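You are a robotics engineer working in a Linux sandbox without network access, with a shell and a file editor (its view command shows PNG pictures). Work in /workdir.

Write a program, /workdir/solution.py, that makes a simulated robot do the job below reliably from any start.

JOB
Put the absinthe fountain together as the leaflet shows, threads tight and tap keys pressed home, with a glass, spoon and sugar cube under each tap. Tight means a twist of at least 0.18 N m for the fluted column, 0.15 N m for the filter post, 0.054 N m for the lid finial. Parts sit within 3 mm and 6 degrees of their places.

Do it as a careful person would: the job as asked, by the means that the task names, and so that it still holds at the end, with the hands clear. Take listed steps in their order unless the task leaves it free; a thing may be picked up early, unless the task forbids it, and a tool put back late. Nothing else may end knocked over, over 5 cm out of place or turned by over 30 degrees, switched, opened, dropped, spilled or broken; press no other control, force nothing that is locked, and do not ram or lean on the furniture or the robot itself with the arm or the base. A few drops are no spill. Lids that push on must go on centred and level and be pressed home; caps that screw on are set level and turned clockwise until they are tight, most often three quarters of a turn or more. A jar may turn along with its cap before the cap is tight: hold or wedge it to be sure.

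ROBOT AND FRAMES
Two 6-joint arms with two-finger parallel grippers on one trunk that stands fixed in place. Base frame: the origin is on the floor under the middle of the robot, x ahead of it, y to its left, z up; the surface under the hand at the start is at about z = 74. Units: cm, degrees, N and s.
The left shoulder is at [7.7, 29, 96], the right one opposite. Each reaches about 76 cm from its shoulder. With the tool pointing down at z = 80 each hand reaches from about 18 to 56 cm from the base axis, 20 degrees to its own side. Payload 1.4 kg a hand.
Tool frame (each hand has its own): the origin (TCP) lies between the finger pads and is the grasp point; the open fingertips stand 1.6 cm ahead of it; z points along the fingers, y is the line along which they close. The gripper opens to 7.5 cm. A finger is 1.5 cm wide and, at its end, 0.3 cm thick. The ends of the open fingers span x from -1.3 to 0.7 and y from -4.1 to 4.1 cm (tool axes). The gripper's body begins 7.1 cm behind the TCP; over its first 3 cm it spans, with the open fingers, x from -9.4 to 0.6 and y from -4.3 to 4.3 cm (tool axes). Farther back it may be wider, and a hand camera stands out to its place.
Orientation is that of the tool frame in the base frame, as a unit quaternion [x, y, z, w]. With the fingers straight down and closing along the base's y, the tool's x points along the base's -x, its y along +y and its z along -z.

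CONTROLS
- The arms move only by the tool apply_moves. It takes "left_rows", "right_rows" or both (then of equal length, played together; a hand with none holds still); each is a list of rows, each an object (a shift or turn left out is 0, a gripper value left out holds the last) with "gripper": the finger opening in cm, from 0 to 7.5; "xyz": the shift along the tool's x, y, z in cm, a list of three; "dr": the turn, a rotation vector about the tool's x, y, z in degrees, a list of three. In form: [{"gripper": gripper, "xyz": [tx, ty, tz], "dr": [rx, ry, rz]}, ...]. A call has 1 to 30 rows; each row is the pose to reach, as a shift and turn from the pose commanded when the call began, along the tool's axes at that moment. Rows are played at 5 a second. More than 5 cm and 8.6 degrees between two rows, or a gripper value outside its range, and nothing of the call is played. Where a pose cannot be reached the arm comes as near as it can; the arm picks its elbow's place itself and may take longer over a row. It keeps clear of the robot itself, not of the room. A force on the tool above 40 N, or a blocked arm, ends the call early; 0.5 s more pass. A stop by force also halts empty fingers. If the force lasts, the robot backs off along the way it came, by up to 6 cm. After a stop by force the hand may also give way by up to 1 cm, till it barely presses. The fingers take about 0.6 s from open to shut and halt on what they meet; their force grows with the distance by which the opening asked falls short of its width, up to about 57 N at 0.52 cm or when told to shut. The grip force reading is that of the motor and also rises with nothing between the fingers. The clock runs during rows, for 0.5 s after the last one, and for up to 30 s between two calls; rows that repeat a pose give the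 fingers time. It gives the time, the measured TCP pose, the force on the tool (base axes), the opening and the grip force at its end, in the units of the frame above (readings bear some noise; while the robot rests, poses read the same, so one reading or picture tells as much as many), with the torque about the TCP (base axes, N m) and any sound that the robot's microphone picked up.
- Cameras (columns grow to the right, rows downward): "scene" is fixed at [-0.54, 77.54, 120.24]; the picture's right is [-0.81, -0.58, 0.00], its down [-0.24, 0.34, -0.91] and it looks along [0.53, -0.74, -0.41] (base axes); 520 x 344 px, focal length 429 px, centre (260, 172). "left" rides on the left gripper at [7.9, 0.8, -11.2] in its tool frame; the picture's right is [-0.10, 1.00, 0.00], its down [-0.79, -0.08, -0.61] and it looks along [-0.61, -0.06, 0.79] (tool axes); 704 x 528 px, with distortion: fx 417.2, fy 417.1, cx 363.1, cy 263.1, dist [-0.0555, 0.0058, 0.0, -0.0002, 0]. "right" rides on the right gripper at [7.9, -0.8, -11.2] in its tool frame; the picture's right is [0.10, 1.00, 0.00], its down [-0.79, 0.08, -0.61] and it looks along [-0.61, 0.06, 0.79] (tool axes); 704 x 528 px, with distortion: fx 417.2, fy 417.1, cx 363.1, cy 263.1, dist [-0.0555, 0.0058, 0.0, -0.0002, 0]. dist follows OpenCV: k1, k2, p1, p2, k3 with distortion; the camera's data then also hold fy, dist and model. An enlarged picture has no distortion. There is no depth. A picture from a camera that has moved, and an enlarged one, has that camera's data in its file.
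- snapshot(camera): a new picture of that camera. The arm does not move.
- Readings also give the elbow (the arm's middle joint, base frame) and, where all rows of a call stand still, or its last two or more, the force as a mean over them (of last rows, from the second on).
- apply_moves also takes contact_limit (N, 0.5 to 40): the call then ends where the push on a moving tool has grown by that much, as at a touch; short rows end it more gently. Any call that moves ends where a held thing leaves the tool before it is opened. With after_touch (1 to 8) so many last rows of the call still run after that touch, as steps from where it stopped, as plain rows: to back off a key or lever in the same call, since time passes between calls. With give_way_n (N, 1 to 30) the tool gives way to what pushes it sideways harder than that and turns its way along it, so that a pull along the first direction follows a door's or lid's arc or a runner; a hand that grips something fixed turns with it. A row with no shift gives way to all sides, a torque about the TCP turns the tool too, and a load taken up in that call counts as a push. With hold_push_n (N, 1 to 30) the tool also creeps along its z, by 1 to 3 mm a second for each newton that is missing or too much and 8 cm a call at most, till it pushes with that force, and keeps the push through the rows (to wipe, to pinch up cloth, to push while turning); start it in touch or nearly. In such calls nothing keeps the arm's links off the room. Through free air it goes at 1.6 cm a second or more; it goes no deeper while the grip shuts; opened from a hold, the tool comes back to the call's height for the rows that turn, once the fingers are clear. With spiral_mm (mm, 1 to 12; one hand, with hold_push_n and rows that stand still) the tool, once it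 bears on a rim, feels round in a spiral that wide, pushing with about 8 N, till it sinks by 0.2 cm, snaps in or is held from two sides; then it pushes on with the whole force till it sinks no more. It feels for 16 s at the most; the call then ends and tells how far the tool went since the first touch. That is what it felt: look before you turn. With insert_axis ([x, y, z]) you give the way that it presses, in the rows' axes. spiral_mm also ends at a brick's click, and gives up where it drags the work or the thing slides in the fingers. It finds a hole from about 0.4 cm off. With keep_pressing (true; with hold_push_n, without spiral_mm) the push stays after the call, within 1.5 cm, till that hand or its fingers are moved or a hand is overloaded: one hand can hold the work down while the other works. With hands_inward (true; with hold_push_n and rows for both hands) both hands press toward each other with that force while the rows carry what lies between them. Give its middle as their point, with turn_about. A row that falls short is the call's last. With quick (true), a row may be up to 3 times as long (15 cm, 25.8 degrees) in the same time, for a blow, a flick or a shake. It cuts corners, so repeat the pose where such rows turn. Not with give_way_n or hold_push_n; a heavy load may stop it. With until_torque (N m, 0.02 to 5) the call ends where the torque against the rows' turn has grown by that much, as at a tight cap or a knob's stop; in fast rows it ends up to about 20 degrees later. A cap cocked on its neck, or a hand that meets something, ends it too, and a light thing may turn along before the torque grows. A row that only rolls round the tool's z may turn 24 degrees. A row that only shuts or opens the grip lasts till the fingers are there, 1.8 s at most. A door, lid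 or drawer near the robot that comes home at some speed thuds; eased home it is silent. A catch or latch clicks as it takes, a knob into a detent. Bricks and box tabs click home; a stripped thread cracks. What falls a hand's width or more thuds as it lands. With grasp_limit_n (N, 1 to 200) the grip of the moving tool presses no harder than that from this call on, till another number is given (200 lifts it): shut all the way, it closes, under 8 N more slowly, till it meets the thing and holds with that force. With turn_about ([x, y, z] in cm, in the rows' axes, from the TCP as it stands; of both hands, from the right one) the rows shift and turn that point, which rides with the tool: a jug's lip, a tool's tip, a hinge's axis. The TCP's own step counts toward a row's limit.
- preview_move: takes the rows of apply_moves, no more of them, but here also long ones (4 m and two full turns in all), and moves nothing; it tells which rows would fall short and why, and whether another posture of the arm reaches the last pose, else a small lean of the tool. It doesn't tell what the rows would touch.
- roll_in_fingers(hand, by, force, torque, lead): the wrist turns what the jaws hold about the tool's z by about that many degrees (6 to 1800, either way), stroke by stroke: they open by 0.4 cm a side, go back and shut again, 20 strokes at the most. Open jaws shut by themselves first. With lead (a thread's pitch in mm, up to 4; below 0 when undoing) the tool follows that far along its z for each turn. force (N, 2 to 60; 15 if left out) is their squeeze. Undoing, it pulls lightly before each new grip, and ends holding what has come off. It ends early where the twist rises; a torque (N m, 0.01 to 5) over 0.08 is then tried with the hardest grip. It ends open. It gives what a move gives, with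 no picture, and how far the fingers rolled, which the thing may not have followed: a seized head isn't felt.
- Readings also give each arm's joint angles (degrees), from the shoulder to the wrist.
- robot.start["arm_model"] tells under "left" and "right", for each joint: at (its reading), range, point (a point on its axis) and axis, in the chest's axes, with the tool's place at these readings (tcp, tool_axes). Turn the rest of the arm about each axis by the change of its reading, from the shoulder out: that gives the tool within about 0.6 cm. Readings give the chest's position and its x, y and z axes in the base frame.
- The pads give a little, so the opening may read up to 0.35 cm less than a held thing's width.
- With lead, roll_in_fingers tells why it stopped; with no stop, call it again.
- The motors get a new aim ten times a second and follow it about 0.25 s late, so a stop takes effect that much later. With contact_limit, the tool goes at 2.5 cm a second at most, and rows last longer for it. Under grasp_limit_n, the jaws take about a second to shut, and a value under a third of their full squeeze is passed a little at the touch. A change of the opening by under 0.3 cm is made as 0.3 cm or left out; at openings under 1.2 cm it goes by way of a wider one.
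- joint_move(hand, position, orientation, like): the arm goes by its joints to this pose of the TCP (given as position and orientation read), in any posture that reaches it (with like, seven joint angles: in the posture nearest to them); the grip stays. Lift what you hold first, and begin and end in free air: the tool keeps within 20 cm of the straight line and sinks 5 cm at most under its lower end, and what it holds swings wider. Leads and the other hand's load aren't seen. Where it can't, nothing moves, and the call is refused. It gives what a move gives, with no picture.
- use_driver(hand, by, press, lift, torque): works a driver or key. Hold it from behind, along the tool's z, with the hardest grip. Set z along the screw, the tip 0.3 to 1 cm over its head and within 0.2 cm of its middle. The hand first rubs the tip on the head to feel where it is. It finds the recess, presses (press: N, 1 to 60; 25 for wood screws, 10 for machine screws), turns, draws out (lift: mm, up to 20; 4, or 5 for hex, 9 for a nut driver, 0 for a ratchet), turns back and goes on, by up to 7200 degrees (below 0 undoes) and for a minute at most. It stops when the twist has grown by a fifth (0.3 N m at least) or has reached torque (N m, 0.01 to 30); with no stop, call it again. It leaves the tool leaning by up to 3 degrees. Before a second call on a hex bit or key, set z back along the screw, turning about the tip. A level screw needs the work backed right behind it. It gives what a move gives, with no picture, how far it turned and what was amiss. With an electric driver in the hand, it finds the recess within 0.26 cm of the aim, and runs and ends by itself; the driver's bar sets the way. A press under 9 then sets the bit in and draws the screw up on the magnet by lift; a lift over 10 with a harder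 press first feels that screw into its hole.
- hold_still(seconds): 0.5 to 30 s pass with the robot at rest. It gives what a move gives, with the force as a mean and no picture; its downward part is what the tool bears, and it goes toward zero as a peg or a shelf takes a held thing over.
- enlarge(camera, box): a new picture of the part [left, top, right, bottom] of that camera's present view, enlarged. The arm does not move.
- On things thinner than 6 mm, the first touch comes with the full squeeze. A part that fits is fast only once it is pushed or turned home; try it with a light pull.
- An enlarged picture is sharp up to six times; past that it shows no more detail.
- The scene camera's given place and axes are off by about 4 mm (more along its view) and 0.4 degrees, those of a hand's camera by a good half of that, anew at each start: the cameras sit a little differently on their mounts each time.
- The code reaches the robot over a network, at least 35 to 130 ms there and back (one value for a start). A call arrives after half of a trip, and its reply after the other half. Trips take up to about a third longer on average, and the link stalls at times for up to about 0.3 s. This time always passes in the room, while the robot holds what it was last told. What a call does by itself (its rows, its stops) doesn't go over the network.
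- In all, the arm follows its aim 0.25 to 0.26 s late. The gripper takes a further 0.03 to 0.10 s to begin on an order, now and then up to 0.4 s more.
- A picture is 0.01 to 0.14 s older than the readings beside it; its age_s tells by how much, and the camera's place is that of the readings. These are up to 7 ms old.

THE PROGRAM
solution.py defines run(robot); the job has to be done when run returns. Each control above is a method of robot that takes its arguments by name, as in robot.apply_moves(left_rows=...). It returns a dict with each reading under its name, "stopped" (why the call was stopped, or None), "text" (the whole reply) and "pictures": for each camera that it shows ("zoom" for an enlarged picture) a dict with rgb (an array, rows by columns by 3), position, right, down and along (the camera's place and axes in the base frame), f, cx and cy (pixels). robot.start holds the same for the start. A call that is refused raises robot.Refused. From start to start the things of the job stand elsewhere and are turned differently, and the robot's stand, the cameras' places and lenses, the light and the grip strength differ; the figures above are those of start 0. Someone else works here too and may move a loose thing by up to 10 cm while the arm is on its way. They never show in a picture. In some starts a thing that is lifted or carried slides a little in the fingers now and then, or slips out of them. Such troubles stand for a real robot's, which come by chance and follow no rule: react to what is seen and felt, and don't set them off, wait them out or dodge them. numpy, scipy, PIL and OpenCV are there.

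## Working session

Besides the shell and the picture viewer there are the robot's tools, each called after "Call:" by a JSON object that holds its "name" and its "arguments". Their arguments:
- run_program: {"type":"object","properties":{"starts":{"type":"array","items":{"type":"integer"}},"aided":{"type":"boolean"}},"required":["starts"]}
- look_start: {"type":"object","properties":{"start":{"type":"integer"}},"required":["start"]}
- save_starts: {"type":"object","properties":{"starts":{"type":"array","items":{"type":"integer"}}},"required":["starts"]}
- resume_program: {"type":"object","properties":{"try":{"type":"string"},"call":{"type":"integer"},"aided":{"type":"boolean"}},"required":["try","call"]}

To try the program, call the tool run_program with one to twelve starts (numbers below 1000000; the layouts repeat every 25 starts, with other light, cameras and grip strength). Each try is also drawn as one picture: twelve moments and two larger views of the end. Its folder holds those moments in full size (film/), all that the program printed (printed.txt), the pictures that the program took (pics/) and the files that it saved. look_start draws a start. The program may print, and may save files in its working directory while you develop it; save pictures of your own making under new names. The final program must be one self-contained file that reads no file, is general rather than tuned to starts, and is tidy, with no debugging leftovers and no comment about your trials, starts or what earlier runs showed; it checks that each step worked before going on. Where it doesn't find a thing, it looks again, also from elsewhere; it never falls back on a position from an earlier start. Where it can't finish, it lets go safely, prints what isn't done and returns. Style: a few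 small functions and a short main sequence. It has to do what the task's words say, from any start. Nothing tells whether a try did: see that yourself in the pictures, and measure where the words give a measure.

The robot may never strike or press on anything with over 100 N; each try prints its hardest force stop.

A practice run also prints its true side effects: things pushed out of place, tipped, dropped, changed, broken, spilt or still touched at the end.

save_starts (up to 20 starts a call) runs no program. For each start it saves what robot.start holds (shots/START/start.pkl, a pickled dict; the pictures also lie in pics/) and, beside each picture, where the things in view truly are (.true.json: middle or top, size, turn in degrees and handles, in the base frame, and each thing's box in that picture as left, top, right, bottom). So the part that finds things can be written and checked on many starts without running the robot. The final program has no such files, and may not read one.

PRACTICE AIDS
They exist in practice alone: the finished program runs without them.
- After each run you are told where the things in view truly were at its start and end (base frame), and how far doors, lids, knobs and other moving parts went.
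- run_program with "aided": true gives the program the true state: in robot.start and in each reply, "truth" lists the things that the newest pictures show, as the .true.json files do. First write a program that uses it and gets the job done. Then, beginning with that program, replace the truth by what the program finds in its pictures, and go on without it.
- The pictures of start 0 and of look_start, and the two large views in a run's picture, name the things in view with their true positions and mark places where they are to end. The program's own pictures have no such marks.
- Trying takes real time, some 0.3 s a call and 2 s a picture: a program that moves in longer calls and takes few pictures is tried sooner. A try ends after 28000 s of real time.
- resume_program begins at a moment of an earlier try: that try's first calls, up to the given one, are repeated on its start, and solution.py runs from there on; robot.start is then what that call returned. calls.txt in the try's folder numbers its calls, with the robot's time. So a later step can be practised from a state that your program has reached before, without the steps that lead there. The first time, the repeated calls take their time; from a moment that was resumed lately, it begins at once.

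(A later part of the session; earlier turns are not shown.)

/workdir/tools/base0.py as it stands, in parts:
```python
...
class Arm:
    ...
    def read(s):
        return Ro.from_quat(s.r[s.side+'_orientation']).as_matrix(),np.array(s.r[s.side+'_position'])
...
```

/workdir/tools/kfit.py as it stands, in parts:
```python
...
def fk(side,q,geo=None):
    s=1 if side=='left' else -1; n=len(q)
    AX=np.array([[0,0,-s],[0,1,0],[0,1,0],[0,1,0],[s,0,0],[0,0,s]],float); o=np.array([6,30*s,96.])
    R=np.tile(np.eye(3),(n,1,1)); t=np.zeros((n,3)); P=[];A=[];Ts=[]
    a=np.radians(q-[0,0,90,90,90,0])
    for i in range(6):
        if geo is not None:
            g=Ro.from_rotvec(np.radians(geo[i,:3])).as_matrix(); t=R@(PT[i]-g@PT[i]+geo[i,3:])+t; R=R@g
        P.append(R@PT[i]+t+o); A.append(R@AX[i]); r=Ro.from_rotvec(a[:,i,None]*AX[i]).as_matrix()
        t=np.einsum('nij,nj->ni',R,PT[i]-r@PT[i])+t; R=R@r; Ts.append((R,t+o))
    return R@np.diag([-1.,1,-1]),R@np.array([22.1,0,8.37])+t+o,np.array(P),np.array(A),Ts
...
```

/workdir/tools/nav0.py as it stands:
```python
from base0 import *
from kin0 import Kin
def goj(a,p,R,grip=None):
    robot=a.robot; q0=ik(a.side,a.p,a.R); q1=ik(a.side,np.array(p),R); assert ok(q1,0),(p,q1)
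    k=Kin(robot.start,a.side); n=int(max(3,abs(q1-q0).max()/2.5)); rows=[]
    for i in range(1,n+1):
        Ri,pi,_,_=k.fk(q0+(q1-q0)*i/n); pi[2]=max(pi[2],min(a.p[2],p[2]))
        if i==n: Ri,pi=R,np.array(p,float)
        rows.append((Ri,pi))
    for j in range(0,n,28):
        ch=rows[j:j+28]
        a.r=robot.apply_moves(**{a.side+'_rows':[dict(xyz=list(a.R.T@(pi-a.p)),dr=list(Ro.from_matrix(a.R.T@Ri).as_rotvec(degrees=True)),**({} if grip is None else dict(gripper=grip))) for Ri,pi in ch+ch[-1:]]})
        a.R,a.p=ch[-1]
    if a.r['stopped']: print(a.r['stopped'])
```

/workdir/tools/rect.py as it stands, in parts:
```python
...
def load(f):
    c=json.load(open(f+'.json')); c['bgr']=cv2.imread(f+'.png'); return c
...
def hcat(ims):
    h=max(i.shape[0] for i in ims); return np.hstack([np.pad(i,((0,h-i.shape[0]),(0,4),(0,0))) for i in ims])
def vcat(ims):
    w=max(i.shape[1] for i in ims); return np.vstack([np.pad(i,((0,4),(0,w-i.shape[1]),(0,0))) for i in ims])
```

View /workdir/tmp/a.png

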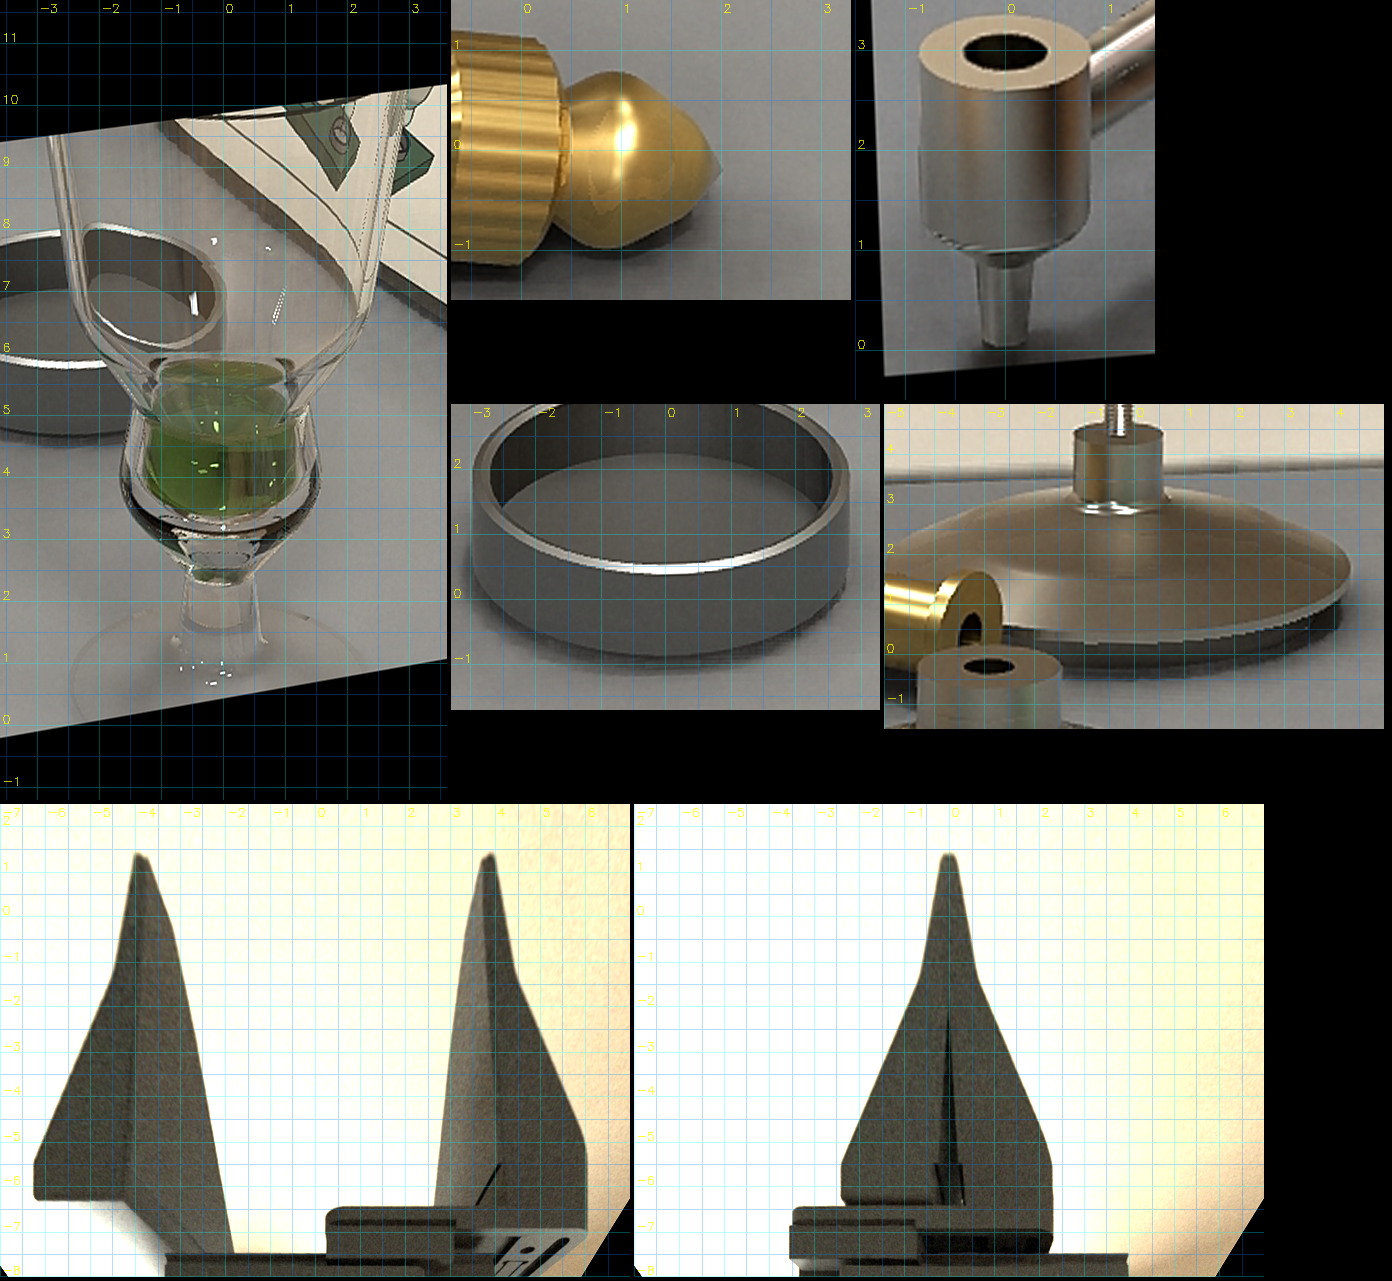

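```bash
mkdir -p /workdir/src; cd /workdir/src; cat > a_head.py <<'E'
"""Puts the absinthe fountain together.

Every part has a small solid model. The models' edges are fitted to the camera pictures, and one
Kalman filter holds the places of the parts together with the errors of the arms and cameras.
Lengths are in cm, angles in degrees, forces in N; poses are 4 x 4 matrices.
"""
import itertools

import cv2
import numpy as np
from scipy.spatial import ConvexHull, cKDTree
from scipy.spatial.transform import Rotation

cv2.setNumThreads(1)
RNG = np.random.default_rng(0)
TABLE = 74.0
UP = np.array([0.0, 0.0, 1.0])


class Failed(Exception):
    """A step did not work out."""


# ---------------------------------------------------------------- poses

def norm(v):
    return float(np.linalg.norm(v))


def unit(v):
    return v / np.maximum(np.linalg.norm(v, axis=-1, keepdims=True), 1e-9)


def pose(p=(0, 0, 0), turn=(0, 0, 0)):
    """The pose at p, turned by a rotation vector."""
    T = np.eye(4)
    T[:3, :3] = cv2.Rodrigues(np.radians(np.asarray(turn, float)))[0]
    T[:3, 3] = p
    return T


def spin(angle):
    return pose(turn=(0, 0, angle))


def rise(height):
    return pose((0, 0, height))


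def inv(T):
    out = np.eye(4)
    out[:3, :3] = T[:3, :3].T
    out[:3, 3] = -T[:3, :3].T @ T[:3, 3]
    return out


def apply(T, points):
    return np.asarray(points, float) @ T[:3, :3].T + T[:3, 3]


def moved(T, p):
    """T with its origin at p."""
    out = T.copy()
    out[:3, 3] = p
    return out


def turn_of(T):
    return Rotation.from_matrix(T[:3, :3]).as_rotvec(degrees=True)


def twist(x):
    """The pose for a small turn x[:3] and shift x[3:]."""
    return pose(x[3:], x[:3])


def untwist(T):
    return np.r_[turn_of(T), T[:3, 3]]


def adjoint(T):
    """Carries a twist from T's own axes to its parent's."""
    R, (x, y, z) = T[:3, :3], T[:3, 3]
    A = np.zeros((6, 6))
    A[:3, :3] = A[3:, 3:] = R
    A[3:, :3] = np.radians([[0, -z, y], [z, 0, -x], [-y, x, 0]]) @ R
    return A


def heading(v):
    return np.degrees(np.arctan2(v[1], v[0]))


def wrap(angle, period=360):
    return (angle + period / 2) % period - period / 2


def lean(T):
    """How far T's z is from upright."""
    return np.degrees(np.arccos(np.clip(T[2, 2], -1, 1)))


def aimed(p, yaw, pitch, roll=0):
    """The tool at p, heading along yaw and pointing pitch below the horizon."""
    return pose(p, (0, 0, yaw)) @ pose(turn=(0, 90 + pitch, 0)) @ spin(roll)
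E
cat > b_shapes.py <<'E'


# ---------------------------------------------------------------- solid models

def along(a, b, step):
    """Points spread over the line from a to b."""
    n = max(1, int(round(norm(np.subtract(b, a)) / step)))
    return np.asarray(a, float) + np.outer((np.arange(n) + 0.5) / n, np.subtract(b, a))


def circle(r, z=0.0, x=0.0, y=0.0, n=40):
    a = np.linspace(0, 2 * np.pi, n + 1)
    return np.c_[x + r * np.cos(a), y + r * np.sin(a), np.full(n + 1, z)]


class Lathe:
    """A turned solid. Its outline (r, z) runs from the bottom outward, up and back in."""

    def __init__(self, outline, at=None, step=0.2):
        self.at, self.step = np.eye(4) if at is None else at, step
        self.outline = rz = np.array(outline, float)
        run = np.diff(rz, axis=0)
        self.normals = unit(np.c_[run[:, 1], -run[:, 0]])
        faces = np.r_[self.normals[:1], self.normals, self.normals[-1:]]
        rings = []
        for (r, z), a, b in zip(rz, faces, faces[1:]):
            if r > 0.1:
                out = circle(1, n=int(np.clip(6.3 * r / step, 14, 80)))[:-1]
                rings.append(np.c_[out * r + z * UP, np.cross(UP, out), out * a[0] + a[1] * UP,
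                                   out * b[0] + b[1] * UP, np.full(len(out), a @ b < 0.8)])
        self.creases = np.concatenate(rings)
        sides = [(along(a, b, step), n, unit(b - a)) for a, b, n in zip(rz, rz[1:], self.normals) if abs(n[0]) > 0.3]
        self.sides = np.concatenate([np.c_[p, np.tile(np.r_[n, t], (len(p), 1))] for p, n, t in sides])

    def limbs(self, eye):
        """Where the round sides turn away from the eye: points, directions, normals."""
        r, z, nr, nz, tr, tz = self.sides.T
        c = (nr * r - nz * (eye[2] - z)) / (nr * (norm(eye[:2]) + 1e-6))
        out = []
        for sign in (1, -1):
            a = np.arctan2(eye[1], eye[0]) + sign * np.arccos(np.clip(c, -1, 1))
            x, y = np.cos(a), np.sin(a)
            out.append(np.c_[r * x, r * y, z, tr * x, tr * y, tz, nr * x, nr * y, nz][abs(c) < 1])
        return np.concatenate(out)

    def hides(self, points, eye):
        d = eye - points
        (r0, z0), (r1, z1) = self.outline[:-1].T, self.outline[1:].T
        px, py, pz, dx, dy, dz = np.c_[points, d].T[:, :, None]
        dz1 = np.where(abs(z1 - z0) < 1e-4, 1e-4, z1 - z0)
        u0, du = (pz - z0) / dz1, dz / dz1
        ra, rb = r0 + (r1 - r0) * u0, (r1 - r0) * du
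        a, b, c = dx * dx + dy * dy - rb * rb, px * dx + py * dy - ra * rb, px * px + py * py - ra * ra
        root = b * b - a * c
        t = (-b + np.sqrt(abs(root)) * np.array([1, -1])[:, None, None]) / (a + 1e-12)
        return ((root > 0) & (t > 0) & (t < 1) & (abs(u0 + t * du - 0.5) <= 0.5)).any((0, 2))

    def surface(self, step):
        rz = np.concatenate([along(a, b, step) for a, b in zip(self.outline, self.outline[1:])] + [self.outline])
        return np.concatenate([circle(r, z, n=int(6.3 * r / step) + 4) for r, z in rz])


class Hull:
    """A convex solid round some corners."""

    def __init__(self, corners, step=0.2):
        self.at, self.hull = np.eye(4), ConvexHull(np.array(corners, float))
        self.planes = np.unique(self.hull.equations.round(6), axis=0)
        creases = []
        for i, face in enumerate(self.hull.simplices):
            for k, j in enumerate(self.hull.neighbors[i]):
                n, m = self.hull.equations[[i, j], :3]
                if j > i and n @ m < 0.9999:
                    a, b = self.hull.points[np.delete(face, k)]
                    p = along(a, b, step)
                    creases.append(np.c_[p, np.tile(np.r_[unit(b - a), n, m, n @ m < 0.6], (len(p), 1))])
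        self.creases = np.concatenate(creases)

    def limbs(self, eye):
        return np.zeros((0, 9))

    def gap(self, points):
        """About how far the points lie outside."""
        return (points @ self.planes[:, :3].T + self.planes[:, 3]).max(-1)

    def hides(self, points, eye):
        here, there = (x @ self.planes[:, :3].T + self.planes[:, 3] for x in (points, eye))
        t = here / (here - there + 1e-12)
        enter, leave = np.where(here > there, t, 0).max(1), np.where(here < there, t, 1).min(1)
        return (np.maximum(enter, 0) < np.minimum(leave, 1))

    def surface(self, step):
        out = []
        for a, b, c in self.hull.points[self.hull.simplices]:
            n = int(max(norm(a - b), norm(a - c), norm(b - c)) / step) + 1
            u, v = np.mgrid[:n + 1, :n + 1].reshape(2, -1) / n
            out.append((a + np.outer(u, b - a) + np.outer(v, c - a))[u + v < 1.001])
        return np.concatenate(out)


class Mark:
    """A line drawn on a face that looks along normal."""

    def __init__(self, line, normal=UP, step=0.2):
        self.at, line = np.eye(4), np.array(line, float)
        runs = [(along(a, b, step), unit(b - a)) for a, b in zip(line, line[1:])]
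        self.creases = np.concatenate([np.c_[p, np.tile(np.r_[t, normal, normal, 1], (len(p), 1))] for p, t in runs])

    def limbs(self, eye):
        return np.zeros((0, 9))

    def hides(self, points, eye):
        return np.zeros(len(points), bool)

    def surface(self, step):
        return self.creases[:, :3]


def box(x, y, z, step=0.2):
    return Hull(list(itertools.product(x, y, z)), step)


def thinned(points, step):
    return points[np.unique((points / step).round(), axis=0, return_index=True)[1]]


class Shape:
    """Several solids that make up one thing. Pieces in `bulk` take up room but show no edges."""

    def __init__(self, *pieces, bulk=(), clear=False, step=0.5):
        self.pieces, self.solids, self.clear = pieces, pieces + tuple(bulk), clear
        self.cloud = thinned(np.concatenate([apply(s.at, s.surface(step)) for s in self.solids]), step * 0.8)
        self.middle = (self.cloud.min(0) + self.cloud.max(0)) / 2
        self.radius = np.linalg.norm(self.cloud - self.middle, axis=1).max()

    def hides(self, points, eye):
        """Which points it hides from the eye (both in its own axes)."""
        hidden = np.zeros(len(points), bool)
        rays = unit(points - eye)
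        near = np.linalg.norm(np.cross(self.middle - eye, rays), axis=1) < self.radius + 0.3
        if near.any() and not self.clear:
            for s in self.solids:
                hidden[near] |= s.hides(apply(inv(s.at), points[near]), apply(inv(s.at), eye))
        return hidden

    def edges(self, eye):
        """The edge points that the eye sees, and the edges' directions there."""
        out = []
        for s in self.pieces:
            local, c = apply(inv(s.at), eye), s.creases
            a, b = (((local - c[:, :3]) * c[:, k:k + 3]).sum(1) > 0 for k in (6, 9))
            keep = (a != b) | ((c[:, 12] > 0) & (a | self.clear))
            e = np.r_[np.c_[c[:, :6], unit(c[:, 6:9] + c[:, 9:12])][keep], s.limbs(local)]
            out.append(np.c_[apply(s.at, e[:, :3]), e[:, 3:6] @ s.at[:3, :3].T, e[:, 6:] @ s.at[:3, :3].T])
        e = np.concatenate(out)
        e = e[~self.hides(e[:, :3] + 0.04 * e[:, 6:], eye)]
        return e[:, :3], e[:, 3:6]


def spoon_shape():
    half = [(-4.6, 0), (-3.15, 1.12), (-0.4, 1.65), (0.4, 1.65), (3.15, 1.12), (4.2, 0.45), (9.5, 0.67), (10.15, 0.2)]
    rim = [(x, y, 0.2) for x, y in half] + [(x, -y, 0.2) for x, y in half[::-1]]
    slots = [Mark([(s * x + d, -w, 0.2), (s * x + d, w, 0.2)], step=0.4)
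             for x, w in ((0.5, 1.0), (1.5, 0.9), (2.4, 0.6)) for s in (1, -1) for d in (0.1, -0.1)]
    blade = Hull([(x, s * y, z) for x, y in half[:6] for s in (1, -1) for z in (0, 0.15)])
    return Shape(Mark(rim), *slots, bulk=[blade, box((4.2, 10), (-0.45, 0.45), (0, 0.15))])


def crosspiece_shape():
    tap = [(0, 0.1), (0.25, 0.1), (0.3, 1.0), (0.87, 1.3), (0.87, 3), (0.43, 3), (0.43, 1.6), (0, 1.6)]
    hub = [(0.46, 0), (1.7, 0), (1.7, 2.88), (1.58, 3), (0.46, 3), (0.46, 0)]
    arms = [Lathe([(0.35, 1.8), (0.35, 9.1)], pose((0, 0, 2.2), (0, 90 * s, 0)), 0.35) for s in (1, -1)]
    return Shape(Lathe(hub), Lathe(tap, pose((10, 0, 0))), Lathe(tap, pose((-10, 0, 0))), *arms)


SHAPES = {
    "plinth": Shape(box((-15, 15), (-5.5, 5.5), (0, 1.6), 0.5), Mark(circle(3, 1.6, 10), step=0.5),
                    Mark(circle(3, 1.6, -10), step=0.5), Lathe([(0.39, 1.6), (0.39, 4.9), (0.3, 5), (0, 5)]), step=0.8),
    "foot": Shape(Lathe([(0.46, 0), (2.9, 0), (2.9, 0.3), (2, 0.5), (1.3, 1.1), (1.3, 2.2), (0.46, 2.2), (0.46, 0)])),
    "column": Shape(Lathe([(0, 0), (1.4, 0), (1.4, 0.4), (1.15, 0.65), (1.15, 10), (1.4, 10), (1.4, 10.6), (0.38, 10.6),
                           (0.39, 17.45), (0.28, 17.6), (0, 17.6)], step=0.25)),
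    "knop": Shape(Lathe([(0.46, 0), (1.2, 0), (1.5, 0.17), (1.6, 0.45), (1.6, 1.1), (1.5, 1.38), (1.15, 1.56), (0.46, 1.6),
                         (0.46, 0)])),
    "crosspiece": crosspiece_shape(),
    "gasket": Shape(Lathe([(0.46, 0), (1.8, 0), (1.8, 0.5), (0.46, 0.5), (0.46, 0)])),
    "stand": Shape(Lathe([(0, 0), (1.5, 0), (1.5, 0.5), (0.8, 0.5), (0.8, 1.4), (0.35, 1.4), (0.35, 2.2), (0, 2.2)])),
    "bowl": Shape(Lathe([(2.4, 0), (3.5, 0.45), (4.25, 1.3), (4.95, 4), (4.9, 4.8), (4.5, 8.2), (4.5, 9), (4.2, 9), (4.2, 8.9)],
                        step=0.35), clear=True),
    "post": Shape(Lathe([(0.42, 1), (0.42, 0), (1.2, 0), (1.2, 0.3), (0.85, 0.3), (0.85, 5.9), (1.3, 6), (1.3, 7.35),
                         (1.15, 7.5), (0, 7.5)])),
    "lid": Shape(Lathe([(0, 0), (4.05, 0), (4.05, 0.6), (4.65, 0.6), (4.65, 0.75), (3.2, 1.55), (0.9, 2.2), (0.9, 3.4),
                        (0.3, 3.4), (0.3, 4.3), (0.2, 4.4), (0, 4.4)], step=0.25)),
    "finial": Shape(Lathe([(0.32, 1), (0.32, 0), (1.15, 0), (1.15, 1.2), (0.6, 1.4), (0.82, 1.7), (0.88, 2), (0.75, 2.35),
                           (0.45, 2.72), (0, 3)], step=0.12)),
    "key": Shape(Lathe([(0, 0), (0.25, 0), (0.39, 0.25), (0.39, 1.3), (0.7, 1.3), (0.7, 1.6), (0, 1.6)], step=0.12),
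                 box((-1.1, 1.1), (-0.38, 0.38), (1.6, 3), 0.12), step=0.4),
    "saucer": Shape(Lathe([(0, 0), (2.9, 0), (2.9, 1.4), (2.65, 1.4), (2.65, 0.3), (0, 0.3)], step=0.3)),
    "glass": Shape(Lathe([(2.4, 0.1), (0.7, 0.5), (0.55, 1), (0.55, 2), (1.3, 2.7), (1.6, 3.5), (1.4, 4.6), (1.5, 5.1), (2.35, 6.3),
                          (2.65, 7.8), (3.05, 10.5), (2.9, 10.5), (2.9, 10.4)], step=0.3), clear=True),
    "spoon": spoon_shape(),
    "sugar": Shape(box((-0.8, 0.8), (-0.8, 0.8), (0, 1.5), 0.12)),
    "rack": Shape(box((-9.5, 9.5), (-2.5, 2.5), (0, 1.8), 0.4), Mark(circle(0.46, 1.8, 3.5, n=14)),
                  Mark(circle(0.46, 1.8, 7.5, n=14)),
                  bulk=[Lathe([(0.35, 1.8), (0.35, 2.8), (0, 2.8)], pose((x, 0, 0))) for x in (-2.2, -7.3)], step=0.7),
}
E
cat > c_arm.py <<'E'


# ---------------------------------------------------------------- the arms' geometry

LIMITS = np.array([[-148, 173], [-88, 118], [2, 175], [-88, 88], [2, 178], [-118, 118]], float)
HOME_ANGLES = np.array([0, 0, 90, 90, 90, 0], float)
JOINT_POINTS = np.array([[0, 0, 0], [2, 0, 0], [2, 0, 26.4], [26.5, 0, 32.4], [26.5, 0, 25], [26.5, 0, 20]])
HOME_TOOL = pose((22.1, 0, 8.37), (0, 180, 0))
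LINK_MASSES = [(1, (2, 0, 13), 1.2), (2, (14, 0, 31), 1.0), (3, (27, 0, 27), 0.45), (4, (26.5, 0, 22), 0.4),
               (5, (26, 0, 16), 0.7)]


def shoulder(side):
    """side is 1 for the left arm, -1 for the right."""
    return np.array([6.0, 30.0 * side, 96.0])


def joint_axes(side):
    return np.array([[0, 0, -side], [0, 1, 0], [0, 1, 0], [0, 1, 0], [side, 0, 0], [0, 0, side]], float)


def links(side, q):
    """How each link lies, as a motion from the home posture."""
    T, out = pose(shoulder(side)), []
    for point, axis, angle in zip(JOINT_POINTS, joint_axes(side), q - HOME_ANGLES):
        step = pose(turn=axis * angle)
        T = T @ moved(step, point - step[:3, :3] @ point)
        out.append(T)
    return out


def forward(side, q):
    return links(side, q)[-1] @ HOME_TOOL


def joint_lines(side, q):
    """A point on each joint's axis, and that axis."""
    frames = np.array(links(side, q))
    return (np.einsum("nij,nj->ni", frames[:, :3, :3], JOINT_POINTS) + frames[:, :3, 3],
            np.einsum("nij,nj->ni", frames[:, :3, :3], joint_axes(side)))


def gravity_torques(side, q):
    frames, (points, axes), torques = links(side, q), joint_lines(side, q), np.zeros(6)
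    for link, centre, mass in LINK_MASSES:
        arm = apply(frames[link], centre) - points[:link + 1]
        torques[:link + 1] += 0.0981 * mass * (arm[:, 0] * axes[:link + 1, 1] - arm[:, 1] * axes[:link + 1, 0])
    return torques


def inverse(side, T):
    """The joint angles for a tool pose, or None beyond the arm's length."""
    x, z = T[:3, 0], T[:3, 2]
    wrist = T[:3, 3] - 4.4 * x - 16.63 * z - shoulder(side)
    h = np.arctan2(wrist[1], wrist[0])
    c, s = np.cos(h), np.sin(h)
    dip = (np.arctan2(c * z[0] + s * z[1], z[2]) + 1) % (2 * np.pi) - 1
    u, v = np.hypot(*wrist[:2]) - 2 - 7.4 * np.sin(dip), wrist[2] - 7.4 * np.cos(dip)
    upper, fore = 26.4, np.hypot(24.5, 6)
    bend = (u * u + v * v - upper ** 2 - fore ** 2) / (2 * upper * fore)
    if abs(bend) > 0.985:
        return None
    bend = np.arccos(bend)
    q2 = np.arctan2(u, v) - np.arctan2(fore * np.sin(bend), upper + fore * np.cos(bend))
    q3 = bend + np.arctan2(6, 24.5)
    x0 = np.array([c * np.cos(dip), s * np.cos(dip), -np.sin(dip)])
    q5 = np.pi / 2 + side * np.arcsin(np.clip(c * z[1] - s * z[0], -1, 1))
    return np.degrees([-side * h, q2, q3, dip - q2 - q3, q5, side * np.arctan2(T[:3, 1] @ x0, x @ x0)])


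def finger_hulls(sign):
    """One finger in tool axes, with its pad at y = 0."""
    tip = [(0.75, 0, 1.6), (0.75, 0.15, 1.6), (-0.3, 0, 1.6), (-0.3, 0.15, 1.6)]
    waist = [(0.75, 0, -1.3), (0.75, 0.62, -1.3), (-2.9, 0, -1.3), (-2.7, 0.5, -1.3)]
    knee = [(0.75, 0.05, -3.5), (0.75, 1.6, -3.5), (-4.9, 0.05, -3.5), (-4.7, 1.3, -3.5)]
    root = [(0.8, 0.2, -7), (0.8, 2.35, -7), (0.8, 2.35, -5.3), (-9.3, 0.2, -5.4), (-9.3, 2.35, -5.6), (-9.3, 2.35, -7),
            (-9.3, 0.2, -7)]
    return [Hull(np.array(a + b) * (1, sign, 1)) for a, b in ((tip, waist), (waist, knee), (knee, root))]


def rod(a, b, r):
    """A six-sided bar from a to b."""
    a, b = np.array(a, float), np.array(b, float)
    u = unit(np.cross(b - a, (0.1, 1, 0.2)))
    ring = circle(r * 1.08, n=6)[:-1, :2] @ [u, unit(np.cross(b - a, u))]
    return Hull(np.r_[a + ring, b + ring], 2)


FINGERS = {s: finger_hulls(s) for s in (1, -1)}
FINGER_SHAPES = {s: Shape(Mark([(0.75, 0.15 * s, 1.5), (0.75, 0.62 * s, -1.3), (0.75, 2.2 * s, -4.9)], (1, 0, 0)),
                          bulk=FINGERS[s], step=1) for s in (1, -1)}
PALM = [box((-9.4, 1), (-4.3, 4.3), (-10.5, -6.2), 2), rod((-4.4, 0, -10), (-4.4, 0, -20), 2.9)]
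STALK = [rod((-1.5, 0, -12), (8, 0, -12), 0.7),
         Hull([(8.7 + x, y, -11.9 + z) for x, z in ((1.7, 0), (0, 1.7), (-1.7, 0), (0, -1.7)) for y in (-2, 2)], 2)]
PALM_SHAPE = Shape(bulk=PALM, step=1.5)
LINK_HULLS = [(1, rod((2, 0, 0), (2, 0, 28), 4.5)), (2, rod((0, 0, 29), (28, 0, 32.4), 4)),
              (3, rod((26.5, 0, 34), (26.5, 0, 25), 3.6)), (3, rod((29, 0, 25), (36.3, 0, 25), 3.2))]
E
cat > d_filter.py <<'E'


# ---------------------------------------------------------------- what the robot believes

class Filter:
    """The joint uncertainty of all estimates. Each member owns some numbers and corrects itself."""

    def __init__(self):
        self.members, self.cov = [], np.zeros((0, 0))

    def add(self, member, spread):
        n = len(self.cov)
        member.slots = np.arange(n, n + len(spread))
        self.members.append(member)
        self.cov = np.pad(self.cov, (0, len(spread)))
        self.reset(member.slots, spread)

    def reset(self, slots, spread):
        """Forgets what was known of some numbers; spread holds deviations or a covariance."""
        self.cov[slots, :] = self.cov[:, slots] = 0
        self.cov[np.ix_(slots, slots)] = np.diag(np.square(spread)) if np.ndim(spread) == 1 else spread

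    def loosen(self, slots, spread):
        self.cov[slots, slots] += np.square(spread)

    def relative(self, body, base):
        """body's pose in base's axes, and how its twist depends on the filter's numbers."""
        T, H = body.pose, np.zeros((6, len(self.cov)))
        for member, sign in ((body, 1), (base, -1)):
            while member is not None:
                H[:, member.slots] += sign * member.jacobian()
                member = member.parent
        return (T if base is None else inv(base.pose) @ T), adjoint(inv(T)) @ H

    def update(self, H, weight, pull):
        """Takes in a measurement of H's twist, given as an information matrix and vector."""
        PH = self.cov @ H.T
        gain = PH @ np.linalg.inv(np.eye(len(H)) + weight @ H @ PH)
        self.cov -= gain @ weight @ PH.T
        self.cov = (self.cov + self.cov.T) / 2
        step = gain @ pull
        for member in self.members:
            member.correct(step[member.slots])


class Body:
    """A part or a camera, at a pose relative to what carries it."""

    def __init__(self, belief, kind, local, spread, parent=None):
        self.belief, self.kind, self.shape = belief, kind, SHAPES.get(kind)
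        self.local, self.parent = local, parent
        belief.add(self, spread)

    @property
    def pose(self):
        return self.local if self.parent is None else self.parent.pose @ self.local

    @property
    def position(self):
        return self.pose[:3, 3]

    def jacobian(self):
        return adjoint(self.pose)

    def correct(self, step):
        self.local = self.local @ twist(step)

    def put(self, parent, local, spread):
        """From now on it rides on parent; spread is its uncertainty in the parent's axes."""
        self.parent, self.local = parent, local
        A = adjoint(moved(local, 0)).T
        self.belief.reset(self.slots, A @ np.diag(np.square(spread)) @ A.T)


class Joints:
    """An arm's true posture: its readings plus fixed offsets, sag and play."""

    OFFSETS = np.array([0.6, 0.6, 0.6, 3.5, 3.5, 3.5])
    PLAY = np.array([0.08, 0.05, 0.05, 0.08, 0.12, 0.12])
    SAG = np.array([0, 0.045, 0.045, 0.3, 0.5, 0])
    parent = None

    def __init__(self, belief, side):
        self.belief, self.side = belief, side
        self.offsets, self.play, self.read = np.zeros(6), np.zeros(6), HOME_ANGLES
        belief.add(self, np.r_[self.OFFSETS, self.PLAY])

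    def sense(self, read):
        """Takes new readings. The play of a joint is forgotten as far as it has moved."""
        kept, slots = np.exp(-abs(read - self.read) / 3), self.slots[6:]
        self.belief.cov[slots, :] *= kept[:, None]
        self.belief.cov[:, slots] *= kept
        self.belief.loosen(slots, self.PLAY * np.sqrt(1 - kept ** 2))
        self.read, self.play, self.sag = read, self.play * kept, self.SAG * gravity_torques(self.side, read)
        self.correct(np.zeros(12))

    def correct(self, step):
        self.offsets, self.play = self.offsets + step[:6], self.play + step[6:]
        self.angles = self.read + self.offsets + self.sag + self.play
        self.pose = forward(self.side, self.angles)

    def jacobian(self):
        points, axes = joint_lines(self.side, self.angles)
        return np.tile(np.r_[axes.T, np.radians(np.cross(points, axes)).T], 2)
E
cat > e_vision.py <<'E'


# ---------------------------------------------------------------- fitting models to pictures

class Picture:
    """A picture with its lens; camera is the body that took it."""

    def __init__(self, data, camera):
        self.rgb, self.camera, self.f = data["rgb"], camera, data["f"]
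        self.centre, self.warp = np.array([data["cx"], data["cy"]]) - 0.5, data.get("dist", (0, 0))[:2]
        self.size, self.slopes = np.array(self.rgb.shape[1::-1]), None

    def project(self, points):
        """Pixels of points given in the camera's axes."""
        xy = points[..., :2] / np.maximum(points[..., 2:], 0.01)
        r2 = np.minimum((xy * xy).sum(-1, keepdims=True), 2)
        return xy * (1 + self.warp[0] * r2 + self.warp[1] * r2 * r2) * self.f + self.centre

    def rays(self, pixels):
        seen = xy = (np.asarray(pixels, float) - self.centre) / self.f
        for _ in range(5):
            r2 = (xy * xy).sum(-1, keepdims=True)
            xy = seen / (1 + self.warp[0] * r2 + self.warp[1] * r2 * r2)
        return np.concatenate([xy, np.ones_like(xy[..., :1])], -1)

    def inside(self, pixels, margin=3):
        return ((pixels > margin) & (pixels < self.size - 1 - margin)).all(-1)

    def find_slopes(self, image=None, blur=0.9):
        image = np.log(self.rgb + np.float32(25)) if image is None else image
        image = cv2.GaussianBlur(image, (0, 0), blur)
        self.slopes = [cv2.Sobel(image, cv2.CV_32F, *d) for d in ((1, 0), (0, 1))]
        self.grain = 0.02 + 2 * np.median(np.hypot(*[s[::4, ::4] for s in self.slopes]))

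    def edge_strength(self, pixels, normals, offsets):
        """For each pixel and offset along its normal: how clear an edge runs across, from 0 to 1."""
        if self.slopes is None:
            self.find_slopes()
        across, lengthwise = 0, 0
        nx, ny = normals.astype(np.float32).T[:, :, None, None]
        for shift in (-1.5, 0, 1.5):
            at = ((pixels + shift * normals[:, ::-1] * (1, -1))[:, None] + normals[:, None] * offsets[:, None])
            gx, gy = (np.atleast_3d(cv2.remap(s, at.astype(np.float32), None, cv2.INTER_LINEAR)) for s in self.slopes)
            across, lengthwise = across + gx * nx + gy * ny, lengthwise + gy * nx - gx * ny
        across, lengthwise = (np.sqrt((x * x).mean(-1)) / 3 for x in (across, lengthwise))
        return np.maximum(across - lengthwise, 0) / (across + self.grain), across


def visible_edges(picture, shape, T, blockers):
    """The shape's edges at T (camera axes): pixels, normals, and how a twist moves them across."""
    points, runs = shape.edges(inv(T)[:3, 3])
    seen = apply(T, points)
    keep = picture.inside(picture.project(seen)) & (seen[:, 2] > 3)
    for other, there in blockers:
        back = inv(there)
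        keep[keep] = ~other.hides(apply(back, seen[keep]), back[:3, 3])
    points, runs, seen = points[keep], runs[keep], seen[keep]
    pixels = picture.project(seen)
    slopes = np.stack([picture.project(seen + 0.01 * axis) - pixels for axis in T[:3, :3].T], -1) / 0.01
    normals = unit(np.einsum("nij,nj->ni", slopes, runs))[:, ::-1] * (1, -1)
    shifts = np.einsum("ni,nij->nj", normals, slopes)
    return pixels, normals, np.c_[np.radians(np.cross(points, shifts)), shifts]


def best_twist(table, offsets, J, start, cov):
    """Searches the likely twists for the one that lays most model edges on picture edges."""
    values, vectors = np.linalg.eigh(cov)
    root = vectors * np.sqrt(np.maximum(values, 1e-12))
    rows, pitch = np.arange(len(J)), offsets[1] - offsets[0]
    best = np.linalg.solve(root, start)[None]
    reach = np.sqrt(((J @ root) ** 2).sum(1).mean())
    for width, count in ((1.2, 700), (0.45, 300), (0.2, 200), (0.08, 150)):
        soft = cv2.GaussianBlur(table, (0, 1), max(0.6, 0.15 * width * reach / pitch))
        tries = np.r_[best, best[RNG.integers(len(best), size=count)] + width * RNG.normal(size=(count, 6))]
        columns = np.clip(((tries @ root.T - start) @ J.T - offsets[0]) / pitch + 0.5, 0, len(offsets) - 1)
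        gain = (soft[rows, columns.astype(int)].mean(1) - soft.mean()) * np.exp(-0.02 * (tries ** 2).sum(1))
        best = tries[np.argsort(-gain)[:4]]
    return root @ best[0]


class Fit:
    """Fits a shape that is expected at T (camera axes), with covariance cov of its twist."""

    def __init__(self, picture, shape, T, cov, blockers=(), rounds=3):
        self.pose, self.twist, self.score, self.count = T, np.zeros(6), 0.0, 0
        depth = max(apply(T, shape.middle)[2], 5)
        tight = max(0.6, 0.018 * picture.f / depth)
        prior = np.linalg.inv(cov + 1e-8 * np.eye(6))
        for step in range(rounds):
            pixels, normals, J = visible_edges(picture, shape, self.pose, blockers)
            self.count = len(J)
            if self.count < 12:
                self.count = 0
                return
            doubt = np.sqrt(((J @ cov) * J).sum(1).mean())
            reach = 5 * tight + min(70, 3.5 * doubt * (1, 0.15, 0)[min(step, 2)])
            offsets = np.linspace(-reach, reach, 2 * int(min(reach / 0.7, 45)) + 1)
            table, raw = picture.edge_strength(pixels, normals, offsets)
            start = self.twist
            if step < 2 and doubt > tight * (1, 6)[step]:
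                self.twist = best_twist(table, offsets, J, start, cov if step == 0 else cov * 0.03 + np.outer(start, start))
            self.settle(table, raw, offsets, J, start, prior, tight)
            self.pose = T @ twist(self.twist)
        floor = np.diag(np.square([0.25, 0.25, 0.25, 0, 0, 0]))
        sight = unit(inv(self.pose)[:3, 3] - shape.middle)
        floor[3:, 3:] = (0.012 + 0.15 * depth / picture.f) ** 2 * np.eye(3) + (0.008 * depth) ** 2 * np.outer(sight, sight)
        floor = adjoint(pose(shape.middle)) @ floor @ adjoint(pose(shape.middle)).T
        damping = np.linalg.inv(np.eye(6) + self.weight @ floor)
        self.weight, self.pull = damping @ self.weight, damping @ self.pull

    def settle(self, table, raw, offsets, J, start, prior, tight):
        """Draws the model's edges to the nearest clear ridges of the table."""
        left, mid, right = raw[:, :-2], raw[:, 1:-1], raw[:, 2:]
        pitch = offsets[1] - offsets[0]
        ridges = offsets[1:-1] + pitch * np.clip((left - right) / (2 * (left + right - 2 * mid) - 1e-9), -0.5, 0.5)
        clear = table[:, 1:-1] ** 2 * ((mid > left) & (mid >= right))
        for width in max(tight, pitch * 0.6) * np.array([2.5, 1.8, 1.3, 1, 1, 1]):
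            share = clear * np.exp(-0.5 * ((ridges - (J @ (self.twist - start))[:, None]) / width) ** 2)
            total = share.sum(1)
            goal = (share * ridges).sum(1) / (total + 1e-9) + J @ start
            trust = total / (total + 0.12)
            weighted = J.T * trust * min(1, 40 / len(J)) / tight ** 2
            self.weight, self.pull = weighted @ J, weighted @ goal
            self.twist = np.linalg.solve(self.weight + prior, self.pull)
        self.score = float(trust.mean())
E
cd ..; cat > tools/build.py <<'E'
import glob,sys
def source(dev=True):
    return ''.join(open(f).read() for f in sorted(glob.glob('/workdir/src/[a-y]_*.py')))
if __name__=='__main__':
    s=source()
    for f in sys.argv[1:]: s+='\n\n'+open(f).read()
    open('/workdir/solution.py','w').write(s); compile(s,'solution.py','exec'); print(len(s.splitlines()),'lines')
E
cat > tools/lib.py <<'E'
import sys,pickle,json,time,glob,os
sys.path.insert(0,'/workdir/tools')
for _f in sorted(glob.glob('/workdir/src/[a-y]_*.py')): exec(compile(open(_f).read(),_f,'exec'))
from rect import hcat,vcat
np.set_printoptions(precision=2,suppress=True,linewidth=200)
def overlay(im,picture,shape,T,blockers=(),col=(0,0,255),sc=1):
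    px,_,_=visible_edges(picture,shape,T,blockers)
    for u in px: cv2.circle(im,tuple((((u+.5)*sc-.5)*16).astype(int)),8,col,-1,cv2.LINE_AA,4)
    return px
def bgr(p,sc=1,g=1.3): return cv2.resize(np.clip(p.rgb[:,:,::-1]*g,0,255).astype(np.uint8),None,fx=sc,fy=sc,interpolation=cv2.INTER_CUBIC if sc>=1 else cv2.INTER_AREA)
def campose(c):
    T=np.eye(4); T[:3,:3]=Rotation.from_matrix(np.c_[c['right'],c['down'],c['along']]).as_matrix(); T[:3,3]=c['position']; return T
KIND={'marble plinth':'plinth','bell foot':'foot','green knop':'knop','tap crosspiece':'crosspiece','rubber gasket':'gasket','fountain bowl':'bowl','domed lid':'lid','pewter saucer':'saucer','absinthe glass':'glass','slotted spoon':'spoon','sugar cube':'sugar','fluted column':'column'}
def truth(s):
    out={}
    for c in['scene','left','right']:
        for t in json.load(open(f'/workdir/shots/{s}/pics/000_{c}.true.json'))['things']:
            if t['name'] in KIND:
                T=pose(t['centre'][:2]+[t['foot_top_z'][0]],(0,0,t['yaw']))
                if 'spoon' in t['name']: T=T@pose((-2.78,0,0))
                out[str(t['centre'])]=(KIND[t['name']],T)
    return list(out.values())
E
python3 - <<'E'
import time; t=time.time()
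exec(open('tools/lib.py').read()); print(time.time()-t)
q=np.array([20,10,100,30,70,40.]); print(inverse(1,forward(1,q)),inverse(-1,forward(-1,q)),aimed((0,0,0),0,90)[:3,:3].ravel(),gravity_torques(1,q))
log=pickle.load(open('runs/005_start0/ba.pkl','rb')); pics=pickle.load(open('runs/005_start0/cal.pkl','rb'))['log']
TR=truth(0); ims=[]
for i in (0,18,70,75):
    e=log[i]; C=np.eye(4); C[:3,:3]=e['Rt']; C[:3,3]=e['pt']; p=Picture(pics[i]['pic'],None); im=bgr(p)
    bl=[(FINGER_SHAPES[s],inv(campose(pics[i]['pic']))@forward(1 if i<50 else -1,np.array(e['read'][e['side']+'_joint angles'])[[0,1,3,4,5,6]])@pose((0,3.75*s,0))) for s in(1,-1)]
    o=[]
    for k,T in TR:
        t=time.time(); f=Fit(p,SHAPES[k],inv(C)@T,np.diag(np.square([1,1,3,.6,.6,.3])),bl); 
        if f.count: overlay(im,p,SHAPES[k],f.pose,bl); o.append('%s %.2f %s %dms'%(k,f.score,((C@f.pose)[:3,3]-T[:3,3]).round(1),1000*(time.time()-t)))
    print(*o,sep='; '); ims.append(im)
cv2.imwrite('tmp/a.png',vcat([hcat(ims[:2]),hcat(ims[2:])]))
E
```

```text
0.42337489128112793
[ 20.  10. 100.  30.  70.  40.] [ 20.  10. 100.  30.  70.  40.] [-1.  0.  0.  0.  1.  0. -0.  0. -1.] [ 0.    7.59  6.18  1.1   0.21 -0.02]
plinth 0.63 [ 0.1 -0.7  0.5] 33ms; foot 0.67 [ 0.1 -0.6  0.2] 11ms; knop 0.60 [ 0.7 -0.8  0.2] 8ms; gasket 0.72 [-0.  -0.6  0.3] 8ms; bowl 0.66 [ 0.5 -0.6  0.2] 13ms; saucer 0.64 [ 0.1 -0.8  0.2] 11ms; glass 0.36 [ 0.5 -1.   0.5] 10ms; spoon 0.72 [-0.2 -0.6  0.8] 15ms; sugar 0.65 [ 0.1 -0.6  0.1] 6ms; saucer 0.38 [-0.2 -0.6  0.2] 9ms; glass 0.36 [ 1.2 -0.8  0.3] 14ms; spoon 0.61 [-0.  -0.7  0.6] 14ms; sugar 0.48 [ 0.4 -0.7  0.2] 7ms
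plinth 0.62 [ 0.1 -0.9  0.5] 28ms; foot 0.51 [ 0.3 -1.   0. ] 12ms; knop 0.60 [ 0.6 -1.3  0.4] 7ms; crosspiece 0.49 [-0.  -0.6  0.2] 25ms; gasket 0.58 [ 0.1 -0.9  0.3] 7ms; bowl 0.54 [ 0.9 -0.9  0.1] 13ms; saucer 0.48 [ 0.  -1.   0.2] 11ms; glass 0.13 [-0.9 -0.  -0.4] 11ms; spoon 0.46 [-0.1 -1.   0.6] 15ms; sugar 0.46 [ 0.1 -0.7  0.2] 8ms; saucer 0.60 [ 0.9 -2.1  0.8] 9ms; glass 0.29 [ 0.6 -1.3  0.6] 11ms; spoon 0.27 [ 1.1  0.6 -0.1] 16ms; sugar 0.54 [ 0.4 -1.1  0.4] 8ms
plinth 0.65 [ 0.4 -0.4  0.3] 28ms; foot 0.55 [ 0.4 -0.3  0.1] 11ms; knop 0.25 [-0.3 -0.5 -0.1] 5ms; crosspiece 0.46 [ 0.3 -0.2  0. ] 27ms; gasket 0.63 [ 0.4 -0.2  0.1] 8ms; bowl 0.48 [ 1.3  0.2 -0.2] 11ms; saucer 0.59 [ 0.4 -0.4  0.2] 11ms; glass 0.43 [ 0.9 -0.7  0.8] 10ms; sugar 0.42 [ 0.3 -0.3  0.1] 7ms; saucer 0.37 [ 1.1 -0.9  0.6] 9ms; glass 0.22 [-0.3 -0.7 -0.3] 11ms; spoon 0.51 [ 0.7 -0.5  0.2] 8ms; sugar 0.42 [ 0.7 -0.2  0.3] 6ms; column 0.52 [ 0.3 -0.5 -0.4] 11ms
bowl 0.58 [0.7 0.6 0. ] 15ms; glass 0.42 [ 0.5 -0.4  0.7] 14ms
```

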